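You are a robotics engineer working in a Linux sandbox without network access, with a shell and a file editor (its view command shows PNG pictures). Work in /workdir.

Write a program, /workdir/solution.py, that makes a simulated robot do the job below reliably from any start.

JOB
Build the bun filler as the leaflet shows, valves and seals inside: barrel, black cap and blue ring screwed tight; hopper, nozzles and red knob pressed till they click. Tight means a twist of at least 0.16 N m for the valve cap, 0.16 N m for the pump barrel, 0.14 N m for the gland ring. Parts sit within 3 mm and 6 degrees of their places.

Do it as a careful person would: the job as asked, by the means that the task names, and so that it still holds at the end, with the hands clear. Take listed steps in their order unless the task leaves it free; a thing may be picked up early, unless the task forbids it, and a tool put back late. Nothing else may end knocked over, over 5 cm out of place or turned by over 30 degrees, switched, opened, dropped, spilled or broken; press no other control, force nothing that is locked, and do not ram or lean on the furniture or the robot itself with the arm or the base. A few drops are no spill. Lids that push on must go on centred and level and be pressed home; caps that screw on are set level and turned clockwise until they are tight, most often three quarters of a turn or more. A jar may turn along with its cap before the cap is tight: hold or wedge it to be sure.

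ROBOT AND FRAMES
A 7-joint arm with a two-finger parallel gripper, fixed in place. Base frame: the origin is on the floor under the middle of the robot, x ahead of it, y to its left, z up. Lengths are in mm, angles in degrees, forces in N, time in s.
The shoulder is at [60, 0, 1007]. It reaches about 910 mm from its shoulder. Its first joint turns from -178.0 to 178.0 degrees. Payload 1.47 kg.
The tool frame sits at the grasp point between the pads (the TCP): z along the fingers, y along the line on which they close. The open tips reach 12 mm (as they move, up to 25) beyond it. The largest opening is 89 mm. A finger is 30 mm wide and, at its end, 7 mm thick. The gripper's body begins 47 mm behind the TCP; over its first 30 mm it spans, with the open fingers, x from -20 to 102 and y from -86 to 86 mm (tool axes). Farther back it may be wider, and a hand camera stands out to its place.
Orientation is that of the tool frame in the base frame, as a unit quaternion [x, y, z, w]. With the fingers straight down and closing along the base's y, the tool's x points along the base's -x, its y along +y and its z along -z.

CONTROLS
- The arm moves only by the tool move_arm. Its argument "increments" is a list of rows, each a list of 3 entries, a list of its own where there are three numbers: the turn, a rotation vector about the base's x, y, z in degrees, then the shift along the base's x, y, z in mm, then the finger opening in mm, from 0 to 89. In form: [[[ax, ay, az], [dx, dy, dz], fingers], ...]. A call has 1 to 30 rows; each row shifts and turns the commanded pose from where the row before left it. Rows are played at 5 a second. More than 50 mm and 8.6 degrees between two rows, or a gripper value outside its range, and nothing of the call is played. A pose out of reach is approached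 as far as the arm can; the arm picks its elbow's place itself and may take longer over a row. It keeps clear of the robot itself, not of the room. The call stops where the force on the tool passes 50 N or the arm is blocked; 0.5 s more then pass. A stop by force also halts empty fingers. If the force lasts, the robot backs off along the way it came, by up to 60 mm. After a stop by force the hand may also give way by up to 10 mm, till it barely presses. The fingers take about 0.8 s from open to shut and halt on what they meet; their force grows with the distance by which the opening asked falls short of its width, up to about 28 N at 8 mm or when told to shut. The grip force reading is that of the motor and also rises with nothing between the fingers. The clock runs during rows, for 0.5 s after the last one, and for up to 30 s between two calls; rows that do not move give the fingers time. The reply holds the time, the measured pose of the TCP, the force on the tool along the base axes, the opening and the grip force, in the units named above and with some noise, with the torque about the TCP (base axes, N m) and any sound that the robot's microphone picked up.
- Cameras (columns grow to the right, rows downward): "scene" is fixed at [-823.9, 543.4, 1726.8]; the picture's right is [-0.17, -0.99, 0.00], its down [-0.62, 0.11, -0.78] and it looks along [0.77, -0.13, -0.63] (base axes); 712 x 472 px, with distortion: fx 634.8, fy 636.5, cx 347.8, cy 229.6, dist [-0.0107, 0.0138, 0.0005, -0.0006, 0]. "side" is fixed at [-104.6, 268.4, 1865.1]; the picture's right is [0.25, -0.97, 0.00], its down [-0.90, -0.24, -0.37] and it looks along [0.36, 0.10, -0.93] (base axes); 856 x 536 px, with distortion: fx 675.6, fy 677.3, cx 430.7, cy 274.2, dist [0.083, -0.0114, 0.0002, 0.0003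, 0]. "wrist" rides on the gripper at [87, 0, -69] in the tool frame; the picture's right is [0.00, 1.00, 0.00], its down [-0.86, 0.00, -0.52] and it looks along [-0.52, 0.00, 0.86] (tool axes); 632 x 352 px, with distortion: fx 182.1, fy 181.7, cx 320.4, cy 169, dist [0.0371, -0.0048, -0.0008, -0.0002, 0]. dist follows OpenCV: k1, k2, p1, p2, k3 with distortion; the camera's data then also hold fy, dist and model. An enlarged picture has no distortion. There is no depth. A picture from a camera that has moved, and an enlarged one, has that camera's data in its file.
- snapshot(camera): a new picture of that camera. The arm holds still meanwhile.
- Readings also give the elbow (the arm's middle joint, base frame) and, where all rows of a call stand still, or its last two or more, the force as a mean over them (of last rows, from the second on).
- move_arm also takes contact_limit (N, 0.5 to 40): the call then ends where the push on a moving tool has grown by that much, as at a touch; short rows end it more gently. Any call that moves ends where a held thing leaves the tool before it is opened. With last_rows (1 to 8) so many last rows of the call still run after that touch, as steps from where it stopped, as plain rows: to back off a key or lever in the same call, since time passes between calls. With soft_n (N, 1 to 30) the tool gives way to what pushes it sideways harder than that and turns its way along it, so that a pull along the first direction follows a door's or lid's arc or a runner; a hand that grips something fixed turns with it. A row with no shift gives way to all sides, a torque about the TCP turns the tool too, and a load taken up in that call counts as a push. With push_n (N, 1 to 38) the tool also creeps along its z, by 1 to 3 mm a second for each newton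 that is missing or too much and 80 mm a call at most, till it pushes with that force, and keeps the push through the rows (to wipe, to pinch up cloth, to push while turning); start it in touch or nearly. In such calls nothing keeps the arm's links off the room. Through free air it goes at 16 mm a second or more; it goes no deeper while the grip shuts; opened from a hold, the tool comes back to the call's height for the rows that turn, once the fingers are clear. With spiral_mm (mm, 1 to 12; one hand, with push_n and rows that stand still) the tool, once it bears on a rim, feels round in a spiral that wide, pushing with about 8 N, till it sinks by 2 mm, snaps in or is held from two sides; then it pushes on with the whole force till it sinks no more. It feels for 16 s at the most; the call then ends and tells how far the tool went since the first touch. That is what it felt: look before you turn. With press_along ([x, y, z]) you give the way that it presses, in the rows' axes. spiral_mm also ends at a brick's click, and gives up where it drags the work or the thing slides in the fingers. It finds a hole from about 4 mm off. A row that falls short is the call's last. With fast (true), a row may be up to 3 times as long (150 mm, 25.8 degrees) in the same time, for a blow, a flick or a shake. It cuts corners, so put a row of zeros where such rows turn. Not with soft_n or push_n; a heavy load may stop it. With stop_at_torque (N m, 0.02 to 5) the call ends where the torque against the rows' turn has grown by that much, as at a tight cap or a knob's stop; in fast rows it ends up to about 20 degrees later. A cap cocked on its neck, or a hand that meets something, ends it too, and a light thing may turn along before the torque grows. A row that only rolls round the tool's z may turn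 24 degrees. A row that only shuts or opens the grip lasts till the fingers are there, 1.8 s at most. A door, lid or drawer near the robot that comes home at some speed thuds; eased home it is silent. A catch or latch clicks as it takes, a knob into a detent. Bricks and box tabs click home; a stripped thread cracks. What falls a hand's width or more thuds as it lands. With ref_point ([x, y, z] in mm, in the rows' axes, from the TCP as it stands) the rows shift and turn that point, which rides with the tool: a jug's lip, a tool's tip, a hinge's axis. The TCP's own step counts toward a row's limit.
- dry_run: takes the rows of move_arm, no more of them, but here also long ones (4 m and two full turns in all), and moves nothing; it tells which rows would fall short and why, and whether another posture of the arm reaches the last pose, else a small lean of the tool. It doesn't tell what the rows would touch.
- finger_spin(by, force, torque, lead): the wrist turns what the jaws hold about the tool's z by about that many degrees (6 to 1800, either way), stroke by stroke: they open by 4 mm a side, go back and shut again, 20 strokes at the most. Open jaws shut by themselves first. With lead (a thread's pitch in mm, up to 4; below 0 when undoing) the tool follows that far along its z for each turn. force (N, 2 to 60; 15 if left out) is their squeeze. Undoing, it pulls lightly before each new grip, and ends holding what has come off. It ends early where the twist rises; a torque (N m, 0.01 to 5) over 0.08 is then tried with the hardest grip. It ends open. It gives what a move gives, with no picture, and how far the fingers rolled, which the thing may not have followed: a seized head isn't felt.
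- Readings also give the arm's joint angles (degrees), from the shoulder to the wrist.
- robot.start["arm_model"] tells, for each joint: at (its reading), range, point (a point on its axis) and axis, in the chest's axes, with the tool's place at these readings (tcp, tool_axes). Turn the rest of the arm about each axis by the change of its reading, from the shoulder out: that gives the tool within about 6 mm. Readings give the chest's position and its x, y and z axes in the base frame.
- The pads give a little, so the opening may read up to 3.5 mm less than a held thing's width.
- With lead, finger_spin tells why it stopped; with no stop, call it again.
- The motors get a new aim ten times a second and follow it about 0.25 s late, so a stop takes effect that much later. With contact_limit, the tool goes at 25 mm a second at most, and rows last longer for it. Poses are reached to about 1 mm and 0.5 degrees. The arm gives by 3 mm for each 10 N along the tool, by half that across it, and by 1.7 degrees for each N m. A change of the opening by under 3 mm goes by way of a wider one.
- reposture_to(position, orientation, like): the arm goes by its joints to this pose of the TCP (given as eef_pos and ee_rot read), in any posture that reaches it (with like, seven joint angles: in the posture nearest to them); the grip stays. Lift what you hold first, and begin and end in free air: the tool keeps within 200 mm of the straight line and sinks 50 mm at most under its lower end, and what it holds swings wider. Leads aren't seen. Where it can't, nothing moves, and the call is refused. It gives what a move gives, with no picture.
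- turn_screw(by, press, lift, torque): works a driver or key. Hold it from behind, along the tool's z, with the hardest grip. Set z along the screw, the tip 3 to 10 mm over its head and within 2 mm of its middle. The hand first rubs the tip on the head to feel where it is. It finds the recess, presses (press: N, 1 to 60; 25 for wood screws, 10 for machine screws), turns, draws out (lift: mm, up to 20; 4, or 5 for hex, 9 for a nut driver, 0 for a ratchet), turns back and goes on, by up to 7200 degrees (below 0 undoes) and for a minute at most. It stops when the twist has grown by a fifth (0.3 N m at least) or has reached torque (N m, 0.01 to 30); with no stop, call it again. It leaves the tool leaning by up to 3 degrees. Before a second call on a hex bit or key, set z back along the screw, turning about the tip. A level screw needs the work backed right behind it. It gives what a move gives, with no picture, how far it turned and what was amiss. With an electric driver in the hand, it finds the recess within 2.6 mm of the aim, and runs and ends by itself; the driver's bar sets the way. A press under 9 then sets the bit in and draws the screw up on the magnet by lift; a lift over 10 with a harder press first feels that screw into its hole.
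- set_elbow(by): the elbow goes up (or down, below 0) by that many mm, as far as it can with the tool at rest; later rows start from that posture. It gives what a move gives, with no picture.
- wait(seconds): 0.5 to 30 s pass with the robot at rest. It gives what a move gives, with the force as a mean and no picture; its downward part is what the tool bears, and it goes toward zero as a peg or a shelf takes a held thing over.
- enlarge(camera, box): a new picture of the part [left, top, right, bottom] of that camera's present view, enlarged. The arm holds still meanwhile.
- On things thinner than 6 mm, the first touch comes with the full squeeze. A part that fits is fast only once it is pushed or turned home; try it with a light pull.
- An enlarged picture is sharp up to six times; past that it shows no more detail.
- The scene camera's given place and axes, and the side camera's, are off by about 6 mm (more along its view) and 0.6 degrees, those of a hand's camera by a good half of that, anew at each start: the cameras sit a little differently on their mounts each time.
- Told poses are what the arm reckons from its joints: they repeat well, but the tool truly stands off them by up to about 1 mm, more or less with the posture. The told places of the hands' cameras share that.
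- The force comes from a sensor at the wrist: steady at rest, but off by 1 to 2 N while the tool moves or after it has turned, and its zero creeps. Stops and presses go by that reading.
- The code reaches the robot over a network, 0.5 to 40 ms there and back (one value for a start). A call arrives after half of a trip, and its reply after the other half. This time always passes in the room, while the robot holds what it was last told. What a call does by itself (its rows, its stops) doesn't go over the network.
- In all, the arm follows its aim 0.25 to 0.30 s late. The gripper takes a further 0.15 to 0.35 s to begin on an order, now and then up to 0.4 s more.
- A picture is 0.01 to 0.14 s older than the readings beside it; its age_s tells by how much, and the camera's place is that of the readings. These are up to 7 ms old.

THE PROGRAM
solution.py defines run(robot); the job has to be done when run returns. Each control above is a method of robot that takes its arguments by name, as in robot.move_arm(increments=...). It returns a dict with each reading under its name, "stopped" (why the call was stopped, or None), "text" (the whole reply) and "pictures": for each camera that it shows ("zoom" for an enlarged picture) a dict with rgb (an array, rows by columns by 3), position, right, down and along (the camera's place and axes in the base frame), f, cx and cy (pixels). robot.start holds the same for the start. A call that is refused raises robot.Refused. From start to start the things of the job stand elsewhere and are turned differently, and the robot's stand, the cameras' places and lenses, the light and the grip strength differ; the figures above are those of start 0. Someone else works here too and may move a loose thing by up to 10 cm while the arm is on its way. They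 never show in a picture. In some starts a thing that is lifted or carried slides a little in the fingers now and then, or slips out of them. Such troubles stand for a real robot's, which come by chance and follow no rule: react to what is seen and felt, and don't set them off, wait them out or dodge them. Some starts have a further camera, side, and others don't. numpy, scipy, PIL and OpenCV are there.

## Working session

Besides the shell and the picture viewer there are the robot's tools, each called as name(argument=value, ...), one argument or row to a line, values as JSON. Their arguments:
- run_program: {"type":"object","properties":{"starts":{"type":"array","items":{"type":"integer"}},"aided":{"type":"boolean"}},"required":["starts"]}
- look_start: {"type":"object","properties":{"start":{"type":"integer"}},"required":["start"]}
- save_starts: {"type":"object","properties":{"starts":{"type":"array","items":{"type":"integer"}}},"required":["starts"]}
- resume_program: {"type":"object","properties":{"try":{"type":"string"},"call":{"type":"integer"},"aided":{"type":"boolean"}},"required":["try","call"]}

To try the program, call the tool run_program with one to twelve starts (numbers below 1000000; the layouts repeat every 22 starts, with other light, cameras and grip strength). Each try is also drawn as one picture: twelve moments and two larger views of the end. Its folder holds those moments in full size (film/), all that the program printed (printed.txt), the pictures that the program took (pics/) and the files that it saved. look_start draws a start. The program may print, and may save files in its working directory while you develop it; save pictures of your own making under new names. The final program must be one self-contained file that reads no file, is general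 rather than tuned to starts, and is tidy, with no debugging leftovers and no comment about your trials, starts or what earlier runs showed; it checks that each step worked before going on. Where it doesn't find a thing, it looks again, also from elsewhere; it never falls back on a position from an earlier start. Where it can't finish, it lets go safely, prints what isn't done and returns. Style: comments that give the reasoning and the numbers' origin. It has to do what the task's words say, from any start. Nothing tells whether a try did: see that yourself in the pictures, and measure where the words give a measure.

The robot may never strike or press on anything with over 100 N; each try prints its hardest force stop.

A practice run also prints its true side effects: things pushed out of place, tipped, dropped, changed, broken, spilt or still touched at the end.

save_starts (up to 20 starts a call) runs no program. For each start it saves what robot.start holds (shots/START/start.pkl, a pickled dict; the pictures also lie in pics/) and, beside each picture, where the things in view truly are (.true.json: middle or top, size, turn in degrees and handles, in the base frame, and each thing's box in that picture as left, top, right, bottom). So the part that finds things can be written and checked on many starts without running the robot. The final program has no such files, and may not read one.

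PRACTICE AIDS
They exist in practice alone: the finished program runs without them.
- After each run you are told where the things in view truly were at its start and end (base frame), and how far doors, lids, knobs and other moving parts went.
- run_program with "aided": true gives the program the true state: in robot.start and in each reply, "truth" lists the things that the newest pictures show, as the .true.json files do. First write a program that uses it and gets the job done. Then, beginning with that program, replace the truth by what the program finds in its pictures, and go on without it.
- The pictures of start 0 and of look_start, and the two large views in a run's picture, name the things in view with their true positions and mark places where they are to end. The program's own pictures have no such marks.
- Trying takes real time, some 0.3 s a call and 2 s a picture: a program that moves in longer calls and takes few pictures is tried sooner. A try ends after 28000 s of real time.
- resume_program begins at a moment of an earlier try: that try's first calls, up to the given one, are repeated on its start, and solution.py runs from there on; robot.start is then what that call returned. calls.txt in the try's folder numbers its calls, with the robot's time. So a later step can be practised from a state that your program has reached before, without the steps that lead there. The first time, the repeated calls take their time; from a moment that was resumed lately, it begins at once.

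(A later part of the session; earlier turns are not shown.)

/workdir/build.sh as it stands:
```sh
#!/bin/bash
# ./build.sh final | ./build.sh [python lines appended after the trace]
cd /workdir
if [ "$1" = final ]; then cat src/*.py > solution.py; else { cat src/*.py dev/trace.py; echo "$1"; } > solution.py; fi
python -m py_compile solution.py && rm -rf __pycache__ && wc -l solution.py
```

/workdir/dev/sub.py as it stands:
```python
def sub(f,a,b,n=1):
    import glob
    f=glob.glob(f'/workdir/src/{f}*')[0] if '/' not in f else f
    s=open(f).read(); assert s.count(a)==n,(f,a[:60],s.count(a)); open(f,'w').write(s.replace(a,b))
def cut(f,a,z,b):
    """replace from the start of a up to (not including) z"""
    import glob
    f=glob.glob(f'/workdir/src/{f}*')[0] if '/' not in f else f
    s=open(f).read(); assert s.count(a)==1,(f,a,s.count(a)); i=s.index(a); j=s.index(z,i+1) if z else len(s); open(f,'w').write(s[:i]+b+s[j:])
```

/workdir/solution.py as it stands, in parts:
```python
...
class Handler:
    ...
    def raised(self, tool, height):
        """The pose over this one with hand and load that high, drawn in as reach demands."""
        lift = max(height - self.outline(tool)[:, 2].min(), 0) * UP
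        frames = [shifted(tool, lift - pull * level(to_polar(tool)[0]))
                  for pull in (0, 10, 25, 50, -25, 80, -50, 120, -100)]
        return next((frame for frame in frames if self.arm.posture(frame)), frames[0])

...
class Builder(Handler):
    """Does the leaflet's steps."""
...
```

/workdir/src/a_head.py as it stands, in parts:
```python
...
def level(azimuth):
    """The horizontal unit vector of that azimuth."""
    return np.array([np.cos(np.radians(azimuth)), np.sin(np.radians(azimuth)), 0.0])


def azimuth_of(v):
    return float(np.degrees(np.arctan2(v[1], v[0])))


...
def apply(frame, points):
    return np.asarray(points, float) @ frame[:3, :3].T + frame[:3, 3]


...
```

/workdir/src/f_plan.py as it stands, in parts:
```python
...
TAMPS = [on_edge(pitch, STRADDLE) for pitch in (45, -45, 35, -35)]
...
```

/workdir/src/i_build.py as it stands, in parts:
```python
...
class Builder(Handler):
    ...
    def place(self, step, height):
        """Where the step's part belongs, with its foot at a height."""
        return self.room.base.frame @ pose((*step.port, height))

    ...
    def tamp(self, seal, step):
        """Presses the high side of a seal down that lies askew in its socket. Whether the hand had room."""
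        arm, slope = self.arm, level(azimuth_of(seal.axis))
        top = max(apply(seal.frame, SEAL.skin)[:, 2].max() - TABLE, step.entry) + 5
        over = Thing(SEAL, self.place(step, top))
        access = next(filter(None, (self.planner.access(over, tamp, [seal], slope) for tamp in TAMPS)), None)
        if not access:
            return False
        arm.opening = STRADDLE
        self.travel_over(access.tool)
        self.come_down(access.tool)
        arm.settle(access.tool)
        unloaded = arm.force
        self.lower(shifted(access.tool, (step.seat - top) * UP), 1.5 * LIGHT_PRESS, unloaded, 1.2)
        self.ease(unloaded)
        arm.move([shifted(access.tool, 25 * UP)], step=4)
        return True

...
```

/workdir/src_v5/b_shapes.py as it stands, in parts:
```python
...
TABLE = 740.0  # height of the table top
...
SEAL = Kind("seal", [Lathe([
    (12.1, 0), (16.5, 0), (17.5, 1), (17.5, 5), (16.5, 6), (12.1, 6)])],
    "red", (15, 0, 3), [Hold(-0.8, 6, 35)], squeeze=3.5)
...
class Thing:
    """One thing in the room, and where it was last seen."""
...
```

```bash
cd /workdir && python - <<'E'
exec(open('dev/sub.py').read())
sub('i_','''        arm, slope = self.arm, level(azimuth_of(seal.axis))
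        top = max(apply(seal.frame, SEAL.skin)[:, 2].max() - TABLE, step.entry) + 5
        over = Thing(SEAL, self.place(step, top))
        access = next(filter(None, (self.planner.access(over, tamp, [seal], slope) for tamp in TAMPS)), None)
''','''        arm, slope = self.arm, azimuth_of(seal.axis)
        top = max(apply(seal.frame, SEAL.skin)[:, 2].max() - TABLE, step.entry) + 5
        ways = (self.planner.access(Thing(SEAL, self.place(step, top)), tamp, [seal], level(slope + skew))
                for skew, tamp in product((0, 25, -25), TAMPS))
        access = next(filter(None, ways), None)
''')
E
./build.sh "MAXREAL=5400; RESUME=('030_start151',3); LAST=4; HOOK=in_port"; sed -n '260,264p' runs/030_start151/calls.txt; sed -n '264,268p' runs/030_start148/calls.txt
```

```text
2371 solution.py
260 409.7 s move_arm
261 411.2 s move_arm
262 413.2 s move_arm
263 413.4 s dry_run
264 415.1 s move_arm
264 422.2 s move_arm
265 423.8 s move_arm
266 425.8 s move_arm
267 426.0 s dry_run
268 427.8 s move_arm
```

resume_program(
  try="030_start151",
  call=262,
  aided=true,
)

```text
start 151: the program ran to its end; ended at 458 s after 48 calls; force stops 0; side effects: none; picture: runs/031_start151/film.png
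truly, at the start (base frame, mm): bun filler base middle [469.0, 395.0, 776.0], turned -48.0 degrees; poppet valve middle [629.0, 368.0, 758.0], turned 131.0 degrees; sealing ring middle [168.0, 511.0, 758.0], turned -45.0 degrees; poppet valve middle [516.0, 177.0, 766.0], turned 101.0 degrees; sealing ring middle [224.0, 455.0, 758.0], turned -45.0 degrees; pump piston middle [724.0, 206.0, 810.0], turned -43.0 degrees; hopper lid middle [299.0, 514.0, 764.0], turned -45.0 degrees; filling nozzle middle [553.0, 1.0, 777.0], turned 35.0 degrees; filling nozzle middle [630.0, 177.0, 785.0], turned -111.0 degrees; valve cap middle [710.0, -71.0, 755.0], turned 21.0 degrees; pump barrel middle [769.0, 149.0, 793.0], turned 153.0 degrees; gland ring middle [758.0, 64.0, 755.0], turned -160.0 degrees; plunger knob middle [383.0, 242.0, 753.0], turned -81.0 degrees; custard hopper middle [207.0, 691.0, 803.0], turned 164.0 degrees; grey parts board middle [256.0, 564.0, 749.0], turned -45.0 degrees
truly, at the end (base frame, mm): bun filler base middle [469.0, 394.0, 776.0], turned -48.0 degrees; poppet valve middle [437.0, 454.0, 796.0], turned 178.0 degrees; sealing ring middle [437.0, 454.0, 799.0], turned -90.0 degrees; poppet valve middle [539.0, 342.0, 796.0], turned 115.0 degrees; sealing ring middle [224.0, 455.0, 758.0], turned -45.0 degrees; pump piston middle [724.0, 206.0, 810.0], turned -43.0 degrees; hopper lid middle [336.0, 579.0, 764.0], turned -46.0 degrees; filling nozzle middle [553.0, 1.0, 777.0], turned 35.0 degrees; filling nozzle middle [630.0, 177.0, 785.0], turned -111.0 degrees; valve cap middle [539.0, 342.0, 807.0], turned 66.0 degrees; pump barrel middle [769.0, 149.0, 793.0], turned 153.0 degrees; gland ring middle [758.0, 64.0, 755.0],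 turned -160.0 degrees; plunger knob middle [383.0, 242.0, 753.0], turned -81.0 degrees; custard hopper middle [207.0, 691.0, 803.0], turned 164.0 degrees; grey parts board middle [256.0, 564.0, 749.0], turned -45.0 degrees; bun filler leaflet middle [632.0, 591.0, 873.0], turned -54.0 degrees
0 lines;
```

```bash
cd /workdir && ./L 031_start151 0 999 | cut -c1-150 | tail -46; ./build.sh "MAXREAL=5400; RESUME=('030_start148',3); LAST=4; HOOK=in_port"
```

```text
230 ==== STEP 3 hopper seal
232 m 5 [495.8,360.1,972.9] F [-0.2,0.0,-0.1] w 48.6 0.2
236 m 7 [332.2,495.0,973.7] F [0.0,-0.6,-0.1] w 48.6 0.1
238   fit#0 inspect base pics [0,1,2,3] score 0.68 moved [0.1,-0.0,0.0] foot [468.9,394.6,740.5] tilt 0.0 ERR [-0.6,1.3,6.1] true tilt 0
238   fit#1 inspect seal pics [0,2] score 0.79 moved [-0.6,-0.6,4.0] foot [435.7,453.6,800.6] tilt 16.5 ERR [-0.2,0.9,0.1] true tilt 17
238   fit#2 check_neighbours lid pics [1,3] score 0.04 moved [0.2,0.9,0.1] foot [299.3,514.4,749.2] tilt 0.2 ERR [-37.1,-63.8,2.3] true tilt 0
238  > find_parts ('lid',[([336.0,579.0,765.0],1,0.86)])
240 m 14 [441.1,448.9,916.2] F [0.5,-0.3,0.5] w 15.7 0.1
241 m 16 cont=6 [440.6,448.8,848.4] F [0.0,0.1,0.3] w 15.7 0.0
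242 m 1 [440.7,448.8,847.4] F [0.4,-0.1,0.1] w 15.7 0.0
243 m 1 [440.5,448.5,846.1] F [0.1,0.1,0.2] w 15.7 0.0
244 m 1 [440.6,449.5,845.2] F [-0.2,0.1,0.3] w 15.7 0.0
245 m 1 [440.6,449.5,843.1] F [0.2,0.1,0.2] w 15.7 0.1
246 m 1 [440.6,448.5,842.2] F [0.0,0.0,0.0] w 15.7 0.1
247 m 1 [440.6,449.4,840.7] F [-0.1,0.3,0.1] w 15.7 0.1
248 m 1 [439.6,449.6,840.2] F [0.0,-0.2,-0.1] w 15.7 0.0
249 m 1 [440.7,448.5,838.9] F [-0.3,0.3,-0.3] w 15.7 0.0
250 m 1 [440.7,448.5,837.8] F [-0.1,0.1,0.2] w 15.7 0.0
251 m 1 [440.7,449.4,836.7] F [0.1,0.1,0.3] w 15.7 0.1
252 m 1 [440.6,449.6,835.6] F [0.1,-0.1,0.2] w 15.7 0.0
253 m 1 [439.8,448.8,834.5] F [0.2,-0.1,0.3] w 15.7 0.1
254 m 1 [440.7,448.6,833.2] F [-0.4,0.0,0.1] w 15.7 0.1
255 m 1 [440.7,449.5,831.4] F [0.0,0.2,0.1] w 15.7 0.1
256 m 1 [440.1,448.6,830.5] F [-0.1,0.2,0.1] w 15.7 0.0
257 m 1 [441.0,448.7,829.7] F [-0.4,0.1,0.8] w 15.7 0.1
258 m 1 [441.2,449.1,829.7] F [-0.2,-2.0,4.1] w 15.7 0.0
259 m 1 [441.1,449.0,829.6] F [-0.1,-1.6,5.6] w 15.7 0.0
260 m 1 [441.1,449.0,829.5] F [0.6,-1.3,6.9] w 15.7 0.0
261 m 1 [441.1,449.0,829.5] F [0.3,-2.1,8.6] w 15.7 0.0
262 m 1 [441.2,449.4,829.4] F [0.4,-2.1,9.6] w 15.7 0.1
263 m 1 [441.3,449.4,829.3] F [1.0,-1.1,10.6] w 16.1 0.1
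264 m 1 [441.3,449.5,829.2] F [0.9,-1.9,13.6] w 16.1 0.1
264  > lower short 4.1 off [0.9,0.5]
265 m 1 [440.8,448.7,829.6] F [1.1,-0.9,8.2] w 16.1 0.1
266 m 1 [439.9,448.6,829.7] F [2.4,0.9,3.9] w 16.1 0.5
267 m 1 [439.8,448.7,829.8] F [1.4,0.1,3.1] w 16.1 0.8
268 m 1 [438.8,448.4,829.9] F [0.6,-0.3,2.3] w 15.7 0.1
269 m 12 [440.1,449.3,872.0] F [-0.1,-0.1,0.0] w 15.7 0.1
271 m 14 [494.7,359.0,977.5] F [-0.2,0.1,0.1] w 15.7 0.0
275 m 7 [331.7,494.7,977.1] F [-0.1,0.3,-0.4] w 15.7 0.0
277   fit#3 inspect base pics [4,5,6,7] score 0.69 moved [0.0,0.2,0.0] foot [468.9,394.7,740.5] tilt 0.0 ERR [-0.6,1.5,6.1] true tilt 0
277   fit#4 inspect seal pics [4,6] score 0.78 moved [0.2,0.3,-4.5] foot [436.5,454.5,796.0] tilt 0.9 ERR [-1.0,1.3,0.6] true tilt 0
277   DONE 3 [0.8,-0.4,0.9]
277 END real 56 cpu 4 rss 113
2371 solution.py
```

resume_program(
  try="030_start148",
  call=266,
  aided=true,
)

```text
start 148: the program ran to its end; ended at 470 s after 48 calls; force stops 0; side effects: none; picture: runs/032_start148/film.png
truly, at the start (base frame, mm): bun filler base middle [336.0, 456.0, 776.0], turned -158.0 degrees; poppet valve middle [525.0, 548.0, 758.0], turned -84.0 degrees; sealing ring middle [20.0, 636.0, 758.0], turned -42.0 degrees; poppet valve middle [610.0, 280.0, 766.0], turned -139.0 degrees; sealing ring middle [79.0, 582.0, 758.0], turned -42.0 degrees; pump piston middle [631.0, 341.0, 810.0], turned -45.0 degrees; hopper lid middle [243.0, 709.0, 764.0], turned -48.0 degrees; filling nozzle middle [485.0, 122.0, 777.0], turned 109.0 degrees; filling nozzle middle [750.0, 450.0, 777.0], turned 16.0 degrees; valve cap middle [629.0, 63.0, 755.0], turned 137.0 degrees; pump barrel middle [676.0, 122.0, 785.0], turned 89.0 degrees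; gland ring middle [491.0, 382.0, 756.0], turned 127.0 degrees; plunger knob middle [701.0, 257.0, 760.0], turned -68.0 degrees; custard hopper middle [36.0, 791.0, 803.0], turned -48.0 degrees
truly, at the end (base frame, mm): bun filler base middle [336.0, 456.0, 776.0], turned -158.0 degrees; poppet valve middle [403.0, 464.0, 796.0], turned -79.0 degrees; sealing ring middle [403.0, 465.0, 799.0], turned -110.0 degrees; poppet valve middle [262.0, 409.0, 796.0], turned -113.0 degrees; sealing ring middle [79.0, 582.0, 758.0], turned -42.0 degrees; pump piston middle [631.0, 341.0, 810.0], turned -45.0 degrees; hopper lid middle [243.0, 709.0, 764.0], turned -48.0 degrees; filling nozzle middle [485.0, 122.0, 777.0], turned 109.0 degrees; filling nozzle middle [750.0, 450.0, 777.0], turned 16.0 degrees; valve cap middle [262.0, 408.0, 807.0], turned -174.0 degrees; pump barrel middle [676.0, 122.0, 785.0], turned 89.0 degrees; gland ring middle [491.0, 382.0, 756.0], turned 127.0 degrees; plunger knob middle [701.0, 257.0, 760.0], turned -68.0 degrees; custard hopper middle [36.0, 791.0, 803.0], turned -48.0 degrees; grey fittings board middle [567.0, 291.0, 749.0], turned -45.0 degrees; bun filler leaflet middle [615.0, 671.0, 873.0], turned -38.0 degrees
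0 lines;
```

```bash
cd /workdir && ./L 032_start148 0 999 | cut -c1-130 | grep "inspect seal\|lower\| m 1 " | tail -19
```

```text
260 m 1 [396.8,461.9,837.8] F [-0.1,0.0,0.1] w 15.6 0.1
261 m 1 [397.2,461.8,836.7] F [-0.1,0.2,0.1] w 15.6 0.0
262 m 1 [396.9,461.7,835.5] F [-0.3,0.0,0.1] w 15.6 0.1
263 m 1 [397.0,461.8,834.5] F [-0.4,0.1,0.1] w 15.6 0.0
264 m 1 [397.1,461.9,832.4] F [-0.3,0.0,0.2] w 15.6 0.0
265 m 1 [397.0,462.0,831.5] F [-0.3,0.1,0.1] w 15.6 0.1
266 m 1 [397.1,461.9,830.5] F [-0.1,0.2,0.0] w 15.6 0.0
267 m 1 [396.9,462.0,829.8] F [-0.4,-0.2,1.0] w 15.6 0.5
268 m 1 [397.1,462.0,829.8] F [-1.5,0.4,3.4] w 15.6 0.0
269 m 1 [397.0,462.1,829.7] F [-0.8,0.1,4.5] w 15.6 0.1
270 m 1 [397.1,462.1,829.7] F [-2.5,-1.0,6.9] w 15.6 0.0
271 m 1 [397.0,462.1,829.7] F [-3.1,-1.9,8.6] w 15.6 0.1
272 m 1 [397.0,462.1,829.6] F [-2.6,-2.7,11.2] w 15.6 0.0
273 m 1 [396.9,462.1,829.6] F [-2.6,-1.6,12.2] w 15.6 0.1
273  > lower short 5.7 off [-0.2,0.2]
274 m 1 [397.1,462.1,829.7] F [-0.6,1.3,5.6] w 15.6 0.0
275 m 1 [397.1,462.0,829.7] F [-0.1,2.1,3.9] w 15.6 0.0
276 m 1 [397.1,461.1,829.9] F [0.1,1.4,2.0] w 15.1 0.0
285   fit#3 inspect seal pics [4,6] score 0.77 moved [-0.1,0.1,-2.3] foot [402.9,465.1,795.1] tilt 0.5 ERR [0.3,0.5,-0.3] true til
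```

```bash
cd /workdir && awk 'length>110 {print FILENAME":"FNR": "$0}' src/*.py; ./build.sh final; cp solution.py final_A.py
```

```text
2162 solution.py
```

run_program(
  starts=[20,21,168,170,173,174,175,190,192,154,156,158],
)

```text
start 20: the program ran to its end; ended at 1189 s after 808 calls; force stops 0; side effects: none; picture: runs/033_start20/film.png
truly, at the start (base frame, mm): bun filler base middle [451.0, 392.0, 776.0], turned -43.0 degrees; poppet valve middle [593.0, 410.0, 758.0], turned -142.0 degrees; sealing ring middle [169.0, 541.0, 758.0], turned -43.0 degrees; poppet valve middle [626.0, 382.0, 758.0], turned -155.0 degrees; sealing ring middle [227.0, 486.0, 758.0], turned -43.0 degrees; pump piston middle [737.0, 235.0, 810.0], turned -45.0 degrees; hopper lid middle [97.0, 610.0, 764.0], turned 48.0 degrees; filling nozzle middle [729.0, 180.0, 785.0], turned -36.0 degrees; filling nozzle middle [706.0, 296.0, 785.0], turned -30.0 degrees; valve cap middle [471.0, 162.0, 755.0], turned -139.0 degrees; pump barrel middle [778.0, 6.0, 785.0], turned 170.0 degrees; gland ring middle [566.0, 257.0, 756.0], turned -91.0 degrees; plunger knob middle [357.0, 296.0, 753.0], turned -99.0 degrees; custard hopper middle [202.0, 716.0, 803.0], turned -48.0 degrees; grey fittings board middle [673.0, 185.0, 749.0], turned -45.0 degrees
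truly, at the end (base frame, mm): bun filler base middle [451.0, 392.0, 776.0], turned -43.0 degrees; poppet valve middle [414.0, 449.0, 796.0], turned -134.0 degrees; sealing ring middle [415.0, 449.0, 799.0], turned -87.0 degrees; poppet valve middle [526.0, 345.0, 796.0], turned -152.0 degrees; sealing ring middle [477.0, 390.0, 781.0], turned -113.0 degrees; pump piston middle [477.0, 391.0, 846.0], turned -21.0 degrees; hopper lid middle [415.0, 449.0, 921.0], turned 13.0 degrees; filling nozzle middle [492.0, 303.0, 808.0], turned 13.0 degrees; filling nozzle middle [450.0, 341.0, 807.0], turned 37.0 degrees; valve cap middle [525.0, 345.0, 807.0], turned -123.0 degrees; pump barrel middle [477.0, 390.0, 829.0], turned -152.0 degrees; gland ring middle [477.0, 390.0, 872.0], turned -53.0 degrees; plunger knob middle [477.0, 391.0, 913.0], turned -101.0 degrees; custard hopper middle [415.0, 449.0, 857.0], turned -103.0 degrees; grey parts board middle [256.0, 597.0, 749.0], turned -43.0 degrees; bun filler leaflet middle [661.0, 624.0, 873.0], turned -54.0 degrees
The bun filler is built.

start 21: the program ran to its end; ended at 1618 s after 1095 calls; force stops 0; side effects: none; picture: runs/033_start21/film.png
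truly, at the start (base frame, mm): bun filler base middle [310.0, 381.0, 776.0], turned 144.0 degrees; poppet valve middle [727.0, 145.0, 747.0], turned -115.0 degrees; sealing ring middle [43.0, 579.0, 758.0], turned -43.0 degrees; poppet valve middle [437.0, 449.0, 758.0], turned 14.0 degrees; sealing ring middle [101.0, 524.0, 758.0], turned -43.0 degrees; pump piston middle [646.0, 282.0, 810.0], turned -40.0 degrees; hopper lid middle [310.0, 609.0, 762.0], turned -34.0 degrees; filling nozzle middle [610.0, 350.0, 785.0], turned 28.0 degrees; filling nozzle middle [588.0, 263.0, 785.0], turned -101.0 degrees; valve cap middle [622.0, 110.0, 763.0], turned -32.0 degrees; pump barrel middle [555.0, 192.0, 793.0], turned -109.0 degrees; gland ring middle [739.0, 211.0, 756.0], turned -2.0 degrees; plunger knob middle [612.0, 44.0, 758.0], turned -62.0 degrees; custard hopper middle [73.0, 694.0, 803.0], turned -115.0 degrees; grey fittings board middle [587.0, 227.0, 749.0], turned -40.0 degrees
truly, at the end (base frame, mm): bun filler base middle [310.0, 380.0, 776.0], turned 144.0 degrees; poppet valve middle [232.0, 418.0, 796.0], turned 147.0 degrees; sealing ring middle [284.0, 379.0, 781.0], turned -106.0 degrees; poppet valve middle [353.0, 328.0, 796.0], turned 15.0 degrees; sealing ring middle [354.0, 328.0, 799.0], turned -118.0 degrees; pump piston middle [284.0, 378.0, 846.0], turned -6.0 degrees; hopper lid middle [353.0, 326.0, 921.0], turned -52.0 degrees; filling nozzle middle [305.0, 429.0, 807.0], turned 65.0 degrees; filling nozzle middle [261.0, 463.0, 808.0], turned -50.0 degrees; valve cap middle [231.0, 418.0, 807.0], turned 28.0 degrees; pump barrel middle [284.0, 378.0, 829.0], turned -72.0 degrees; gland ring middle [284.0, 378.0, 872.0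], turned 40.0 degrees; plunger knob middle [284.0, 379.0, 913.0], turned -123.0 degrees; custard hopper middle [353.0, 327.0, 857.0], turned 12.0 degrees; bun filler leaflet middle [606.0, 647.0, 873.0], turned -35.0 degrees; grey fittings board middle [587.0, 227.0, 749.0], turned -40.0 degrees
The hopper seal stopped 3 mm short.
The hopper seal stopped 3 mm short.
The hopper seal stopped 3 mm short.
At the hopper seal: the hopper seal doesn't go in.
At the red knob: the arm stopped on its way (stopped in row 11: the held thing left the tool; the commanded pose is now the measured one).
The red knob isn't where it was; looking for it.
At the red knob: the arm stopped on its way (stopped in row 7: the held thing left the tool; the commanded pose is now the measured one).
At the hopper: the arm stopped on its way (stopped in row 9: the held thing left the tool; the commanded pose is now the measured one).
At the first nozzle: the nozzle slipped out.
The bun filler is built.

start 168: the program ran to its end; ended at 1258 s after 815 calls; force stops 0; side effects: none; picture: runs/033_start168/film.png
truly, at the start (base frame, mm): bun filler base middle [407.0, 562.0, 776.0], turned 121.0 degrees; poppet valve middle [457.0, 189.0, 758.0], turned -165.0 degrees; sealing ring middle [69.0, 648.0, 758.0], turned -45.0 degrees; poppet valve middle [669.0, 110.0, 758.0], turned -138.0 degrees; sealing ring middle [125.0, 592.0, 758.0], turned -45.0 degrees; pump piston middle [631.0, 341.0, 810.0], turned -45.0 degrees; hopper lid middle [200.0, 651.0, 764.0], turned -45.0 degrees; filling nozzle middle [673.0, 253.0, 785.0], turned 104.0 degrees; filling nozzle middle [409.0, 288.0, 785.0], turned -117.0 degrees; valve cap middle [550.0, 395.0, 763.0],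 turned 137.0 degrees; pump barrel middle [282.0, 442.0, 785.0], turned -164.0 degrees; gland ring middle [603.0, 455.0, 754.0], turned -50.0 degrees; plunger knob middle [515.0, 268.0, 760.0], turned -164.0 degrees; custard hopper middle [111.0, 752.0, 803.0], turned 130.0 degrees; grey fittings board middle [567.0, 291.0, 749.0], turned -45.0 degrees
truly, at the end (base frame, mm): bun filler base middle [407.0, 562.0, 776.0], turned 121.0 degrees; poppet valve middle [426.0, 497.0, 796.0], turned -138.0 degrees; sealing ring middle [382.0, 571.0, 781.0], turned 158.0 degrees; poppet valve middle [348.0, 628.0, 796.0], turned -82.0 degrees; sealing ring middle [426.0, 497.0, 799.0], turned -112.0 degrees; pump piston middle [382.0, 571.0, 846.0], turned -16.0 degrees; hopper lid middle [426.0, 497.0, 921.0], turned -69.0 degrees; filling nozzle middle [391.0, 658.0, 807.0], turned 133.0 degrees; filling nozzle middle [421.0, 610.0, 807.0], turned -97.0 degrees; valve cap middle [348.0, 627.0, 807.0], turned 167.0 degrees; pump barrel middle [382.0, 571.0, 829.0], turned -166.0 degrees; gland ring middle [382.0, 571.0, 872.0], turned -15.0 degrees; plunger knob middle [382.0, 571.0, 913.0], turned -134.0 degrees; custard hopper middle [426.0, 497.0, 857.0], turned 167.0 degrees; grey fittings board middle [567.0, 291.0, 749.0], turned -45.0 degrees; bun filler leaflet middle [601.0, 694.0, 873.0], turned -47.0 degrees
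The bun filler is built.

start 170: the program ran to its end; ended at 1160 s after 779 calls; force stops 0; side effects: none; picture: runs/033_start170/film.png
truly, at the start (base frame, mm): bun filler base middle [336.0, 456.0, 776.0], turned -158.0 degrees; poppet valve middle [525.0, 548.0, 758.0], turned -84.0 degrees; sealing ring middle [20.0, 636.0, 758.0], turned -42.0 degrees; poppet valve middle [610.0, 280.0, 766.0], turned -139.0 degrees; sealing ring middle [79.0, 582.0, 758.0], turned -42.0 degrees; pump piston middle [631.0, 341.0, 810.0], turned -45.0 degrees; hopper lid middle [243.0, 709.0, 764.0], turned -48.0 degrees; filling nozzle middle [485.0, 122.0, 777.0], turned 109.0 degrees; filling nozzle middle [750.0, 450.0, 777.0], turned 16.0 degrees; valve cap middle [629.0, 63.0, 755.0], turned 137.0 degrees; pump barrel middle [676.0, 122.0, 785.0], turned 89.0 degrees; gland ring middle [491.0, 382.0, 756.0], turned 127.0 degrees; plunger knob middle [701.0, 257.0, 760.0], turned -68.0 degrees; custard hopper middle [36.0, 791.0, 803.0], turned -48.0 degrees; grey parts board middle [105.0, 694.0, 749.0], turned -42.0 degrees
truly, at the end (base frame, mm): bun filler base middle [336.0, 456.0, 776.0], turned -159.0 degrees; poppet valve middle [404.0, 464.0, 796.0], turned -80.0 degrees; sealing ring middle [404.0, 464.0, 799.0], turned -112.0 degrees; poppet valve middle [263.0, 409.0, 796.0], turned -113.0 degrees; sealing ring middle [323.0, 433.0, 781.0], turned -109.0 degrees; pump piston middle [324.0, 433.0, 846.0], turned -18.0 degrees; hopper lid middle [403.0, 463.0, 921.0], turned -70.0 degrees; filling nozzle middle [240.0, 457.0, 807.0], turned -128.0 degrees; filling nozzle middle [291.0, 478.0, 808.0], turned -123.0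 degrees; valve cap middle [262.0, 408.0, 807.0], turned -172.0 degrees; pump barrel middle [324.0, 432.0, 829.0], turned 136.0 degrees; gland ring middle [324.0, 432.0, 872.0], turned 144.0 degrees; plunger knob middle [324.0, 433.0, 913.0], turned -31.0 degrees; custard hopper middle [404.0, 464.0, 857.0], turned -89.0 degrees; grey fittings board middle [567.0, 291.0, 749.0], turned -45.0 degrees; bun filler leaflet middle [615.0, 671.0, 873.0], turned -38.0 degrees
The bun filler is built.

start 173: the program ran to its end; ended at 1250 s after 906 calls; force stops 0; side effects: none; picture: runs/033_start173/film.png
truly, at the start (base frame, mm): bun filler base middle [469.0, 395.0, 776.0], turned -48.0 degrees; poppet valve middle [629.0, 368.0, 758.0], turned 131.0 degrees; sealing ring middle [168.0, 511.0, 758.0], turned -45.0 degrees; poppet valve middle [516.0, 177.0, 766.0], turned 101.0 degrees; sealing ring middle [224.0, 455.0, 758.0], turned -45.0 degrees; pump piston middle [724.0, 206.0, 810.0], turned -43.0 degrees; hopper lid middle [299.0, 514.0, 764.0], turned -45.0 degrees; filling nozzle middle [553.0, 1.0, 777.0], turned 35.0 degrees; filling nozzle middle [630.0, 177.0, 785.0], turned -111.0 degrees; valve cap middle [710.0, -71.0, 755.0], turned 21.0 degrees; pump barrel middle [769.0, 149.0, 793.0], turned 153.0 degrees; gland ring middle [758.0, 64.0, 755.0], turned -160.0 degrees; plunger knob middle [383.0, 242.0, 753.0], turned -81.0 degrees; custard hopper middle [207.0, 691.0, 803.0], turned 164.0 degrees
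truly, at the end (base frame, mm): bun filler base middle [469.0, 394.0, 776.0], turned -48.0 degrees; poppet valve middle [438.0, 455.0, 796.0], turned 174.0 degrees; sealing ring middle [438.0, 455.0, 799.0], turned -92.0 degrees; poppet valve middle [540.0, 342.0, 796.0], turned 115.0 degrees; pump piston middle [496.0, 391.0, 846.0], turned -19.0 degrees; hopper lid middle [438.0, 454.0, 921.0], turned -60.0 degrees; filling nozzle middle [502.0, 302.0, 808.0], turned 100.0 degrees; filling nozzle middle [465.0, 344.0, 807.0], turned 153.0 degrees; valve cap middle [540.0, 342.0, 807.0], turned 62.0 degrees; pump barrel middle [495.0, 391.0, 829.0], turned -178.0 degrees; gland ring middle [495.0, 391.0, 872.0], turned -118.0 degrees; plunger knob middle [496.0, 391.0, 913.0], turned -76.0 degrees; custard hopper middle [438.0, 455.0, 857.0], turned 136.0 degrees; bun filler leaflet middle [632.0, 591.0, 873.0], turned -54.0 degrees; grey parts board middle [256.0, 564.0, 749.0], turned -45.0 degrees
The bun filler is built.

start 174: the program ran to its end; ended at 1530 s after 1053 calls; force stops 0; side effects: none; picture: runs/033_start174/film.png
truly, at the start (base frame, mm): bun filler base middle [451.0, 392.0, 776.0], turned -43.0 degrees; poppet valve middle [593.0, 410.0, 758.0], turned -142.0 degrees; sealing ring middle [169.0, 541.0, 758.0], turned -43.0 degrees; poppet valve middle [626.0, 382.0, 758.0], turned -155.0 degrees; sealing ring middle [227.0, 486.0, 758.0], turned -43.0 degrees; pump piston middle [737.0, 235.0, 810.0], turned -45.0 degrees; hopper lid middle [97.0, 610.0, 764.0], turned 48.0 degrees; filling nozzle middle [729.0, 180.0, 785.0], turned -36.0 degrees; filling nozzle middle [706.0, 296.0, 785.0], turned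 -30.0 degrees; valve cap middle [471.0, 162.0, 755.0], turned -139.0 degrees; pump barrel middle [778.0, 6.0, 785.0], turned 170.0 degrees; gland ring middle [566.0, 257.0, 756.0], turned -91.0 degrees; plunger knob middle [357.0, 296.0, 753.0], turned -99.0 degrees; custard hopper middle [202.0, 716.0, 803.0], turned -48.0 degrees; grey fittings board middle [673.0, 185.0, 749.0], turned -45.0 degrees
truly, at the end (base frame, mm): bun filler base middle [450.0, 391.0, 776.0], turned -43.0 degrees; poppet valve middle [524.0, 345.0, 796.0], turned -143.0 degrees; sealing ring middle [413.0, 448.0, 799.0], turned -75.0 degrees; poppet valve middle [413.0, 449.0, 796.0], turned -113.0 degrees; sealing ring middle [475.0, 390.0, 781.0], turned -70.0 degrees; pump piston middle [476.0, 391.0, 846.0], turned -10.0 degrees; hopper lid middle [412.0, 448.0, 921.0], turned 14.0 degrees; filling nozzle middle [490.0, 303.0, 807.0], turned 13.0 degrees; filling nozzle middle [448.0, 341.0, 807.0], turned -153.0 degrees; valve cap middle [524.0, 345.0, 807.0], turned -134.0 degrees; pump barrel middle [476.0, 390.0, 829.0], turned -148.0 degrees; gland ring middle [476.0, 390.0, 872.0], turned -57.0 degrees; plunger knob middle [476.0, 390.0, 913.0], turned -101.0 degrees; custard hopper middle [413.0, 449.0, 857.0], turned -95.0 degrees; grey parts board middle [256.0, 597.0, 749.0], turned -43.0 degrees; bun filler leaflet middle [661.0, 624.0, 873.0], turned -54.0 degrees
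The black cap isn't where it was; looking for it.
The bun filler is built.

start 175: the program ran to its end; ended at 1261 s after 827 calls; force stops 0; side effects: none; picture: runs/033_start175/film.png
truly, at the start (base frame, mm): bun filler base middle [310.0, 381.0, 776.0], turned 144.0 degrees; poppet valve middle [727.0, 145.0, 747.0], turned -115.0 degrees; sealing ring middle [43.0, 579.0, 758.0], turned -43.0 degrees; poppet valve middle [437.0, 449.0, 758.0], turned 14.0 degrees; sealing ring middle [101.0, 524.0, 758.0], turned -43.0 degrees; pump piston middle [646.0, 282.0, 810.0], turned -40.0 degrees; hopper lid middle [310.0, 609.0, 762.0], turned -34.0 degrees; filling nozzle middle [610.0, 350.0, 785.0], turned 28.0 degrees; filling nozzle middle [588.0, 263.0, 785.0], turned -101.0 degrees; valve cap middle [622.0, 110.0, 763.0], turned -32.0 degrees; pump barrel middle [555.0, 192.0, 793.0], turned -109.0 degrees; gland ring middle [739.0, 211.0, 756.0], turned -2.0 degrees; plunger knob middle [612.0, 44.0, 758.0], turned -62.0 degrees; custard hopper middle [73.0, 694.0, 803.0], turned -115.0 degrees; grey fittings board middle [587.0, 227.0, 749.0], turned -40.0 degrees
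truly, at the end (base frame, mm): bun filler base middle [310.0, 380.0, 776.0], turned 143.0 degrees; poppet valve middle [231.0, 419.0, 796.0], turned 148.0 degrees; sealing ring middle [283.0, 378.0, 781.0], turned -106.0 degrees; poppet valve middle [353.0, 327.0, 796.0], turned 14.0 degrees; sealing ring middle [353.0, 327.0, 799.0], turned -118.0 degrees; pump piston middle [284.0, 379.0, 846.0], turned -6.0 degrees; hopper lid middle [352.0, 326.0, 921.0], turned -51.0 degrees; filling nozzle middle [305.0, 429.0, 808.0], turned 74.0 degrees; filling nozzle middle [260.0, 464.0, 808.0], turned -50.0 degrees; valve cap middle [231.0, 418.0, 807.0], turned 27.0 degrees; pump barrel middle [284.0, 378.0, 829.0], turned -71.0 degrees; gland ring middle [284.0, 378.0, 872.0], turned 42.0 degrees; plunger knob middle [284.0, 379.0, 913.0], turned 40.0 degrees; custard hopper middle [352.0, 327.0, 857.0], turned -156.0 degrees; bun filler leaflet middle [606.0, 647.0, 873.0], turned -35.0 degrees; grey fittings board middle [587.0, 227.0, 749.0], turned -40.0 degrees
The bun filler is built.

start 190: the program ran to its end; ended at 1242 s after 809 calls; force stops 0; side effects: none; picture: runs/033_start190/film.png
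truly, at the start (base frame, mm): bun filler base middle [407.0, 562.0, 776.0], turned 121.0 degrees; poppet valve middle [457.0, 189.0, 758.0], turned -165.0 degrees; sealing ring middle [69.0, 648.0, 758.0], turned -45.0 degrees; poppet valve middle [669.0, 110.0, 758.0], turned -138.0 degrees; sealing ring middle [125.0, 592.0, 758.0], turned -45.0 degrees; pump piston middle [631.0, 341.0, 810.0], turned -45.0 degrees; hopper lid middle [200.0, 651.0, 764.0], turned -45.0 degrees; filling nozzle middle [673.0, 253.0, 785.0], turned 103.0 degrees; filling nozzle middle [409.0, 288.0, 785.0], turned -117.0 degrees; valve cap middle [550.0, 394.0, 763.0], turned 137.0 degrees; pump barrel middle [282.0, 442.0, 785.0], turned -164.0 degrees; gland ring middle [603.0, 455.0, 754.0], turned -50.0 degrees; plunger knob middle [516.0, 268.0, 760.0], turned -164.0 degrees; custard hopper middle [111.0, 752.0, 803.0], turned 130.0 degrees; grey fittings board middle [567.0, 291.0, 749.0], turned -45.0 degrees
truly, at the end (base frame, mm): bun filler base middle [407.0, 562.0, 776.0], turned 121.0 degrees; poppet valve middle [426.0, 497.0, 796.0], turned -137.0 degrees; sealing ring middle [427.0, 498.0, 799.0], turned -102.0 degrees; poppet valve middle [348.0, 627.0, 796.0], turned -83.0 degrees; sealing ring middle [382.0, 571.0, 781.0], turned -28.0 degrees; pump piston middle [382.0, 571.0, 846.0], turned -16.0 degrees; hopper lid middle [426.0, 497.0, 921.0], turned -69.0 degrees; filling nozzle middle [391.0, 658.0, 807.0], turned 134.0 degrees; filling nozzle middle [420.0, 609.0, 807.0], turned -97.0 degrees; valve cap middle [348.0, 627.0, 807.0], turned 167.0 degrees; pump barrel middle [382.0, 570.0, 829.0], turned -166.0 degrees; gland ring middle [382.0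, 570.0, 872.0], turned -54.0 degrees; plunger knob middle [382.0, 571.0, 913.0], turned -134.0 degrees; custard hopper middle [426.0, 497.0, 857.0], turned 167.0 degrees; grey fittings board middle [567.0, 291.0, 749.0], turned -45.0 degrees; bun filler leaflet middle [601.0, 694.0, 873.0], turned -47.0 degrees
The bun filler is built.

start 192: the program ran to its end; ended at 1220 s after 839 calls; force stops 0; side effects: none; picture: runs/033_start192/film.png
truly, at the start (base frame, mm): bun filler base middle [336.0, 456.0, 776.0], turned -158.0 degrees; poppet valve middle [525.0, 548.0, 758.0], turned -84.0 degrees; sealing ring middle [20.0, 636.0, 758.0], turned -42.0 degrees; poppet valve middle [610.0, 280.0, 766.0], turned -139.0 degrees; sealing ring middle [79.0, 582.0, 758.0], turned -42.0 degrees; pump piston middle [631.0, 341.0, 810.0], turned -45.0 degrees; hopper lid middle [243.0, 709.0, 764.0], turned -48.0 degrees; filling nozzle middle [485.0, 122.0, 777.0], turned 109.0 degrees; filling nozzle middle [750.0, 450.0, 777.0], turned 16.0 degrees; valve cap middle [629.0, 63.0, 755.0], turned 137.0 degrees; pump barrel middle [676.0, 122.0, 785.0], turned 89.0 degrees; gland ring middle [491.0, 382.0, 756.0], turned 127.0 degrees; plunger knob middle [701.0, 257.0, 760.0], turned -68.0 degrees; custard hopper middle [36.0, 791.0, 803.0], turned -48.0 degrees; grey fittings board middle [567.0, 291.0, 749.0], turned -45.0 degrees
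truly, at the end (base frame, mm): bun filler base middle [336.0, 455.0, 776.0], turned -159.0 degrees; poppet valve middle [404.0, 464.0, 796.0], turned -84.0 degrees; sealing ring middle [323.0, 433.0, 781.0], turned -99.0 degrees; poppet valve middle [263.0, 408.0, 796.0], turned -112.0 degrees; sealing ring middle [404.0, 463.0, 799.0], turned -110.0 degrees; pump piston middle [324.0, 432.0, 846.0], turned -18.0 degrees; hopper lid middle [403.0, 463.0, 921.0], turned -70.0 degrees; filling nozzle middle [239.0, 456.0, 807.0], turned -127.0 degrees; filling nozzle middle [293.0, 478.0, 808.0], turned -12.0 degrees; valve cap middle [262.0, 408.0, 807.0], turned -170.0 degrees; pump barrel middle [324.0, 432.0, 829.0], turned 136.0 degrees; gland ring middle [324.0, 432.0, 872.0], turned 145.0 degrees; plunger knob middle [324.0, 432.0, 913.0], turned -31.0 degrees; custard hopper middle [404.0, 464.0, 857.0], turned -99.0 degrees; grey fittings board middle [567.0, 291.0, 749.0], turned -45.0 degrees; bun filler leaflet middle [615.0, 671.0, 873.0], turned -38.0 degrees
The bun filler is built.

start 154: the program ran to its end; ended at 1337 s after 879 calls; force stops 0; side effects: none; picture: runs/033_start154/film.png
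truly, at the start (base frame, mm): bun filler base middle [334.0, 444.0, 776.0], turned -57.0 degrees; poppet valve middle [625.0, 156.0, 766.0], turned 89.0 degrees; sealing ring middle [-4.0, 577.0, 758.0], turned -49.0 degrees; poppet valve middle [387.0, 76.0, 758.0], turned -146.0 degrees; sealing ring middle [48.0, 516.0, 758.0], turned -49.0 degrees; pump piston middle [594.0, 242.0, 810.0], turned -43.0 degrees; hopper lid middle [127.0, 570.0, 764.0], turned -49.0 degrees; filling nozzle middle [579.0, -26.0, 747.0], turned 26.0 degrees; filling nozzle middle [270.0, 198.0, 777.0], turned -51.0 degrees; valve cap middle [611.0, 104.0, 763.0], turned 12.0 degrees; pump barrel middle [255.0, 265.0, 785.0], turned -64.0 degrees; gland ring middle [460.0, 67.0, 754.0], turned 33.0 degrees; plunger knob middle [648.0, 436.0, 753.0], turned 159.0 degrees; custard hopper middle [-53.0, 708.0, 795.0], turned 56.0 degrees; grey parts board middle [88.0, 623.0, 749.0], turned -49.0 degrees
truly, at the end (base frame, mm): bun filler base middle [334.0, 444.0, 776.0], turned -57.0 degrees; poppet valve middle [396.0, 382.0, 796.0], turned 123.0 degrees; sealing ring middle [360.0, 437.0, 781.0], turned -139.0 degrees; poppet valve middle [312.0, 509.0, 796.0], turned -98.0 degrees; sealing ring middle [313.0, 508.0, 799.0], turned -105.0 degrees; pump piston middle [360.0, 436.0, 846.0], turned -12.0 degrees; hopper lid middle [313.0, 508.0, 921.0], turned -69.0 degrees; filling nozzle middle [321.0, 395.0, 807.0], turned -96.0 degrees; filling nozzle middle [354.0, 349.0, 808.0], turned -45.0 degrees; valve cap middle [396.0, 381.0, 807.0], turned 51.0 degrees; pump barrel middle [360.0, 437.0, 829.0], turned -62.0 degrees; gland ring middle [360.0, 437.0, 872.0], turned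 79.0 degrees; plunger knob middle [360.0, 437.0, 913.0], turned 137.0 degrees; custard hopper middle [313.0, 509.0, 857.0], turned 9.0 degrees; bun filler leaflet middle [437.0, 636.0, 873.0], turned -45.0 degrees; grey parts board middle [88.0, 623.0, 749.0], turned -49.0 degrees
At the blue ring: the arm stopped on its way (stopped in row 7: the held thing left the tool; the commanded pose is now the measured one).
The blue ring isn't where it was; looking for it.
The bun filler is built.

start 156: the program ran to its end; ended at 1173 s after 782 calls; force stops 0; side effects: none; picture: runs/033_start156/film.png
truly, at the start (base frame, mm): bun filler base middle [312.0, 417.0, 776.0], turned 48.0 degrees; poppet valve middle [726.0, 272.0, 766.0], turned 37.0 degrees; sealing ring middle [51.0, 593.0, 758.0], turned -49.0 degrees; poppet valve middle [506.0, 54.0, 758.0], turned 162.0 degrees; sealing ring middle [104.0, 532.0, 758.0], turned -49.0 degrees; pump piston middle [665.0, 274.0, 810.0], turned -42.0 degrees; hopper lid middle [203.0, 580.0, 764.0], turned -162.0 degrees; filling nozzle middle [424.0, 361.0, 777.0], turned -63.0 degrees; filling nozzle middle [542.0, 138.0, 785.0], turned -21.0 degrees; valve cap middle [549.0, 198.0, 763.0], turned -119.0 degrees; pump barrel middle [668.0, 115.0, 793.0], turned 174.0 degrees; gland ring middle [575.0, -6.0, 748.0], turned 101.0 degrees; plunger knob middle [521.0, 398.0, 753.0], turned -14.0 degrees; custard hopper middle [215.0, 791.0, 795.0], turned 134.0 degrees; grey parts board middle [143.0, 639.0, 749.0], turned -49.0 degrees
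truly, at the end (base frame, mm): bun filler base middle [311.0, 418.0, 776.0], turned 48.0 degrees; poppet valve middle [357.0, 493.0, 796.0], turned 64.0 degrees; sealing ring middle [313.0, 443.0, 781.0], turned -102.0 degrees; poppet valve middle [255.0, 380.0, 796.0], turned -143.0 degrees; sealing ring middle [254.0, 380.0, 799.0], turned -103.0 degrees; pump piston middle [313.0, 444.0, 846.0], turned -6.0 degrees; hopper lid middle [254.0, 379.0, 921.0], turned -175.0 degrees; filling nozzle middle [363.0, 418.0, 807.0], turned -113.0 degrees; filling nozzle middle [399.0, 459.0, 808.0], turned 17.0 degrees; valve cap middle [357.0, 493.0, 807.0], turned -90.0 degrees; pump barrel middle [312.0, 444.0, 829.0], turned -137.0 degrees; gland ring middle [312.0, 444.0, 872.0], turned 162.0 degrees; plunger knob middle [313.0, 444.0, 913.0], turned 5.0 degrees; custard hopper middle [254.0, 380.0, 857.0], turned -119.0 degrees; grey parts board middle [143.0, 639.0, 749.0], turned -49.0 degrees; bun filler leaflet middle [555.0, 631.0, 873.0], turned -46.0 degrees
The bun filler is built.

start 158: the program ran to its end; ended at 1230 s after 827 calls; force stops 0; side effects: none; picture: runs/033_start158/film.png
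truly, at the start (base frame, mm): bun filler base middle [438.0, 506.0, 776.0], turned -40.0 degrees; poppet valve middle [622.0, 315.0, 766.0], turned 29.0 degrees; sealing ring middle [88.0, 588.0, 758.0], turned -41.0 degrees; poppet valve middle [759.0, 264.0, 766.0], turned -36.0 degrees; sealing ring middle [148.0, 535.0, 758.0], turned -41.0 degrees; pump piston middle [666.0, 305.0, 810.0], turned -45.0 degrees; hopper lid middle [219.0, 600.0, 764.0], turned -41.0 degrees; filling nozzle middle [454.0, 224.0, 785.0], turned 35.0 degrees; filling nozzle middle [392.0, 376.0, 777.0], turned 138.0 degrees; valve cap middle [616.0, 155.0, 763.0], turned 124.0 degrees; pump barrel middle [317.0, 423.0, 785.0], turned -136.0 degrees; gland ring middle [721.0, 99.0, 748.0], turned -129.0 degrees; plunger knob middle [626.0, 382.0, 760.0], turned -46.0 degrees; custard hopper middle [241.0, 802.0, 795.0], turned -10.0 degrees; grey fittings board middle [603.0, 256.0, 749.0], turned -45.0 degrees
truly, at the end (base frame, mm): bun filler base middle [438.0, 506.0, 776.0], turned -40.0 degrees; poppet valve middle [399.0, 562.0, 796.0], turned 88.0 degrees; sealing ring middle [464.0, 505.0, 781.0], turned -108.0 degrees; poppet valve middle [515.0, 463.0, 796.0], turned -11.0 degrees; sealing ring middle [398.0, 561.0, 799.0], turned -115.0 degrees; pump piston middle [464.0, 506.0, 846.0], turned -21.0 degrees; hopper lid middle [397.0, 561.0, 921.0], turned -57.0 degrees; filling nozzle middle [440.0, 455.0, 807.0], turned -84.0 degrees; filling nozzle middle [482.0, 420.0, 808.0], turned 155.0 degrees; valve cap middle [514.0, 463.0, 807.0], turned 155.0 degrees; pump barrel middle [464.0, 506.0, 829.0], turned -143.0 degrees; gland ring middle [464.0, 506.0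, 872.0], turned -86.0 degrees; plunger knob middle [464.0, 505.0, 913.0], turned -29.0 degrees; custard hopper middle [398.0, 562.0, 857.0], turned -28.0 degrees; grey parts board middle [173.0, 647.0, 749.0], turned -41.0 degrees; grey fittings board middle [603.0, 256.0, 749.0], turned -45.0 degrees
The bun filler is built.
```

```bash
cd /workdir && cmp solution.py final_A.py && echo same && wc -l solution.py && grep -nE "open\(|pickle|truth|imwrite|\.save\(|np\.load|MAXREAL|TRACE" solution.py | head -20; ls runs | tail -15; ls runs/033_start173
```

```text
same
2162 solution.py
030_start151
031_start151
032_start148
033_start154
033_start156
033_start158
033_start168
033_start170
033_start173
033_start174
033_start175
033_start190
033_start192
033_start20
033_start21
calls.txt
film
film.png
pics
printed.txt
solution.py
```

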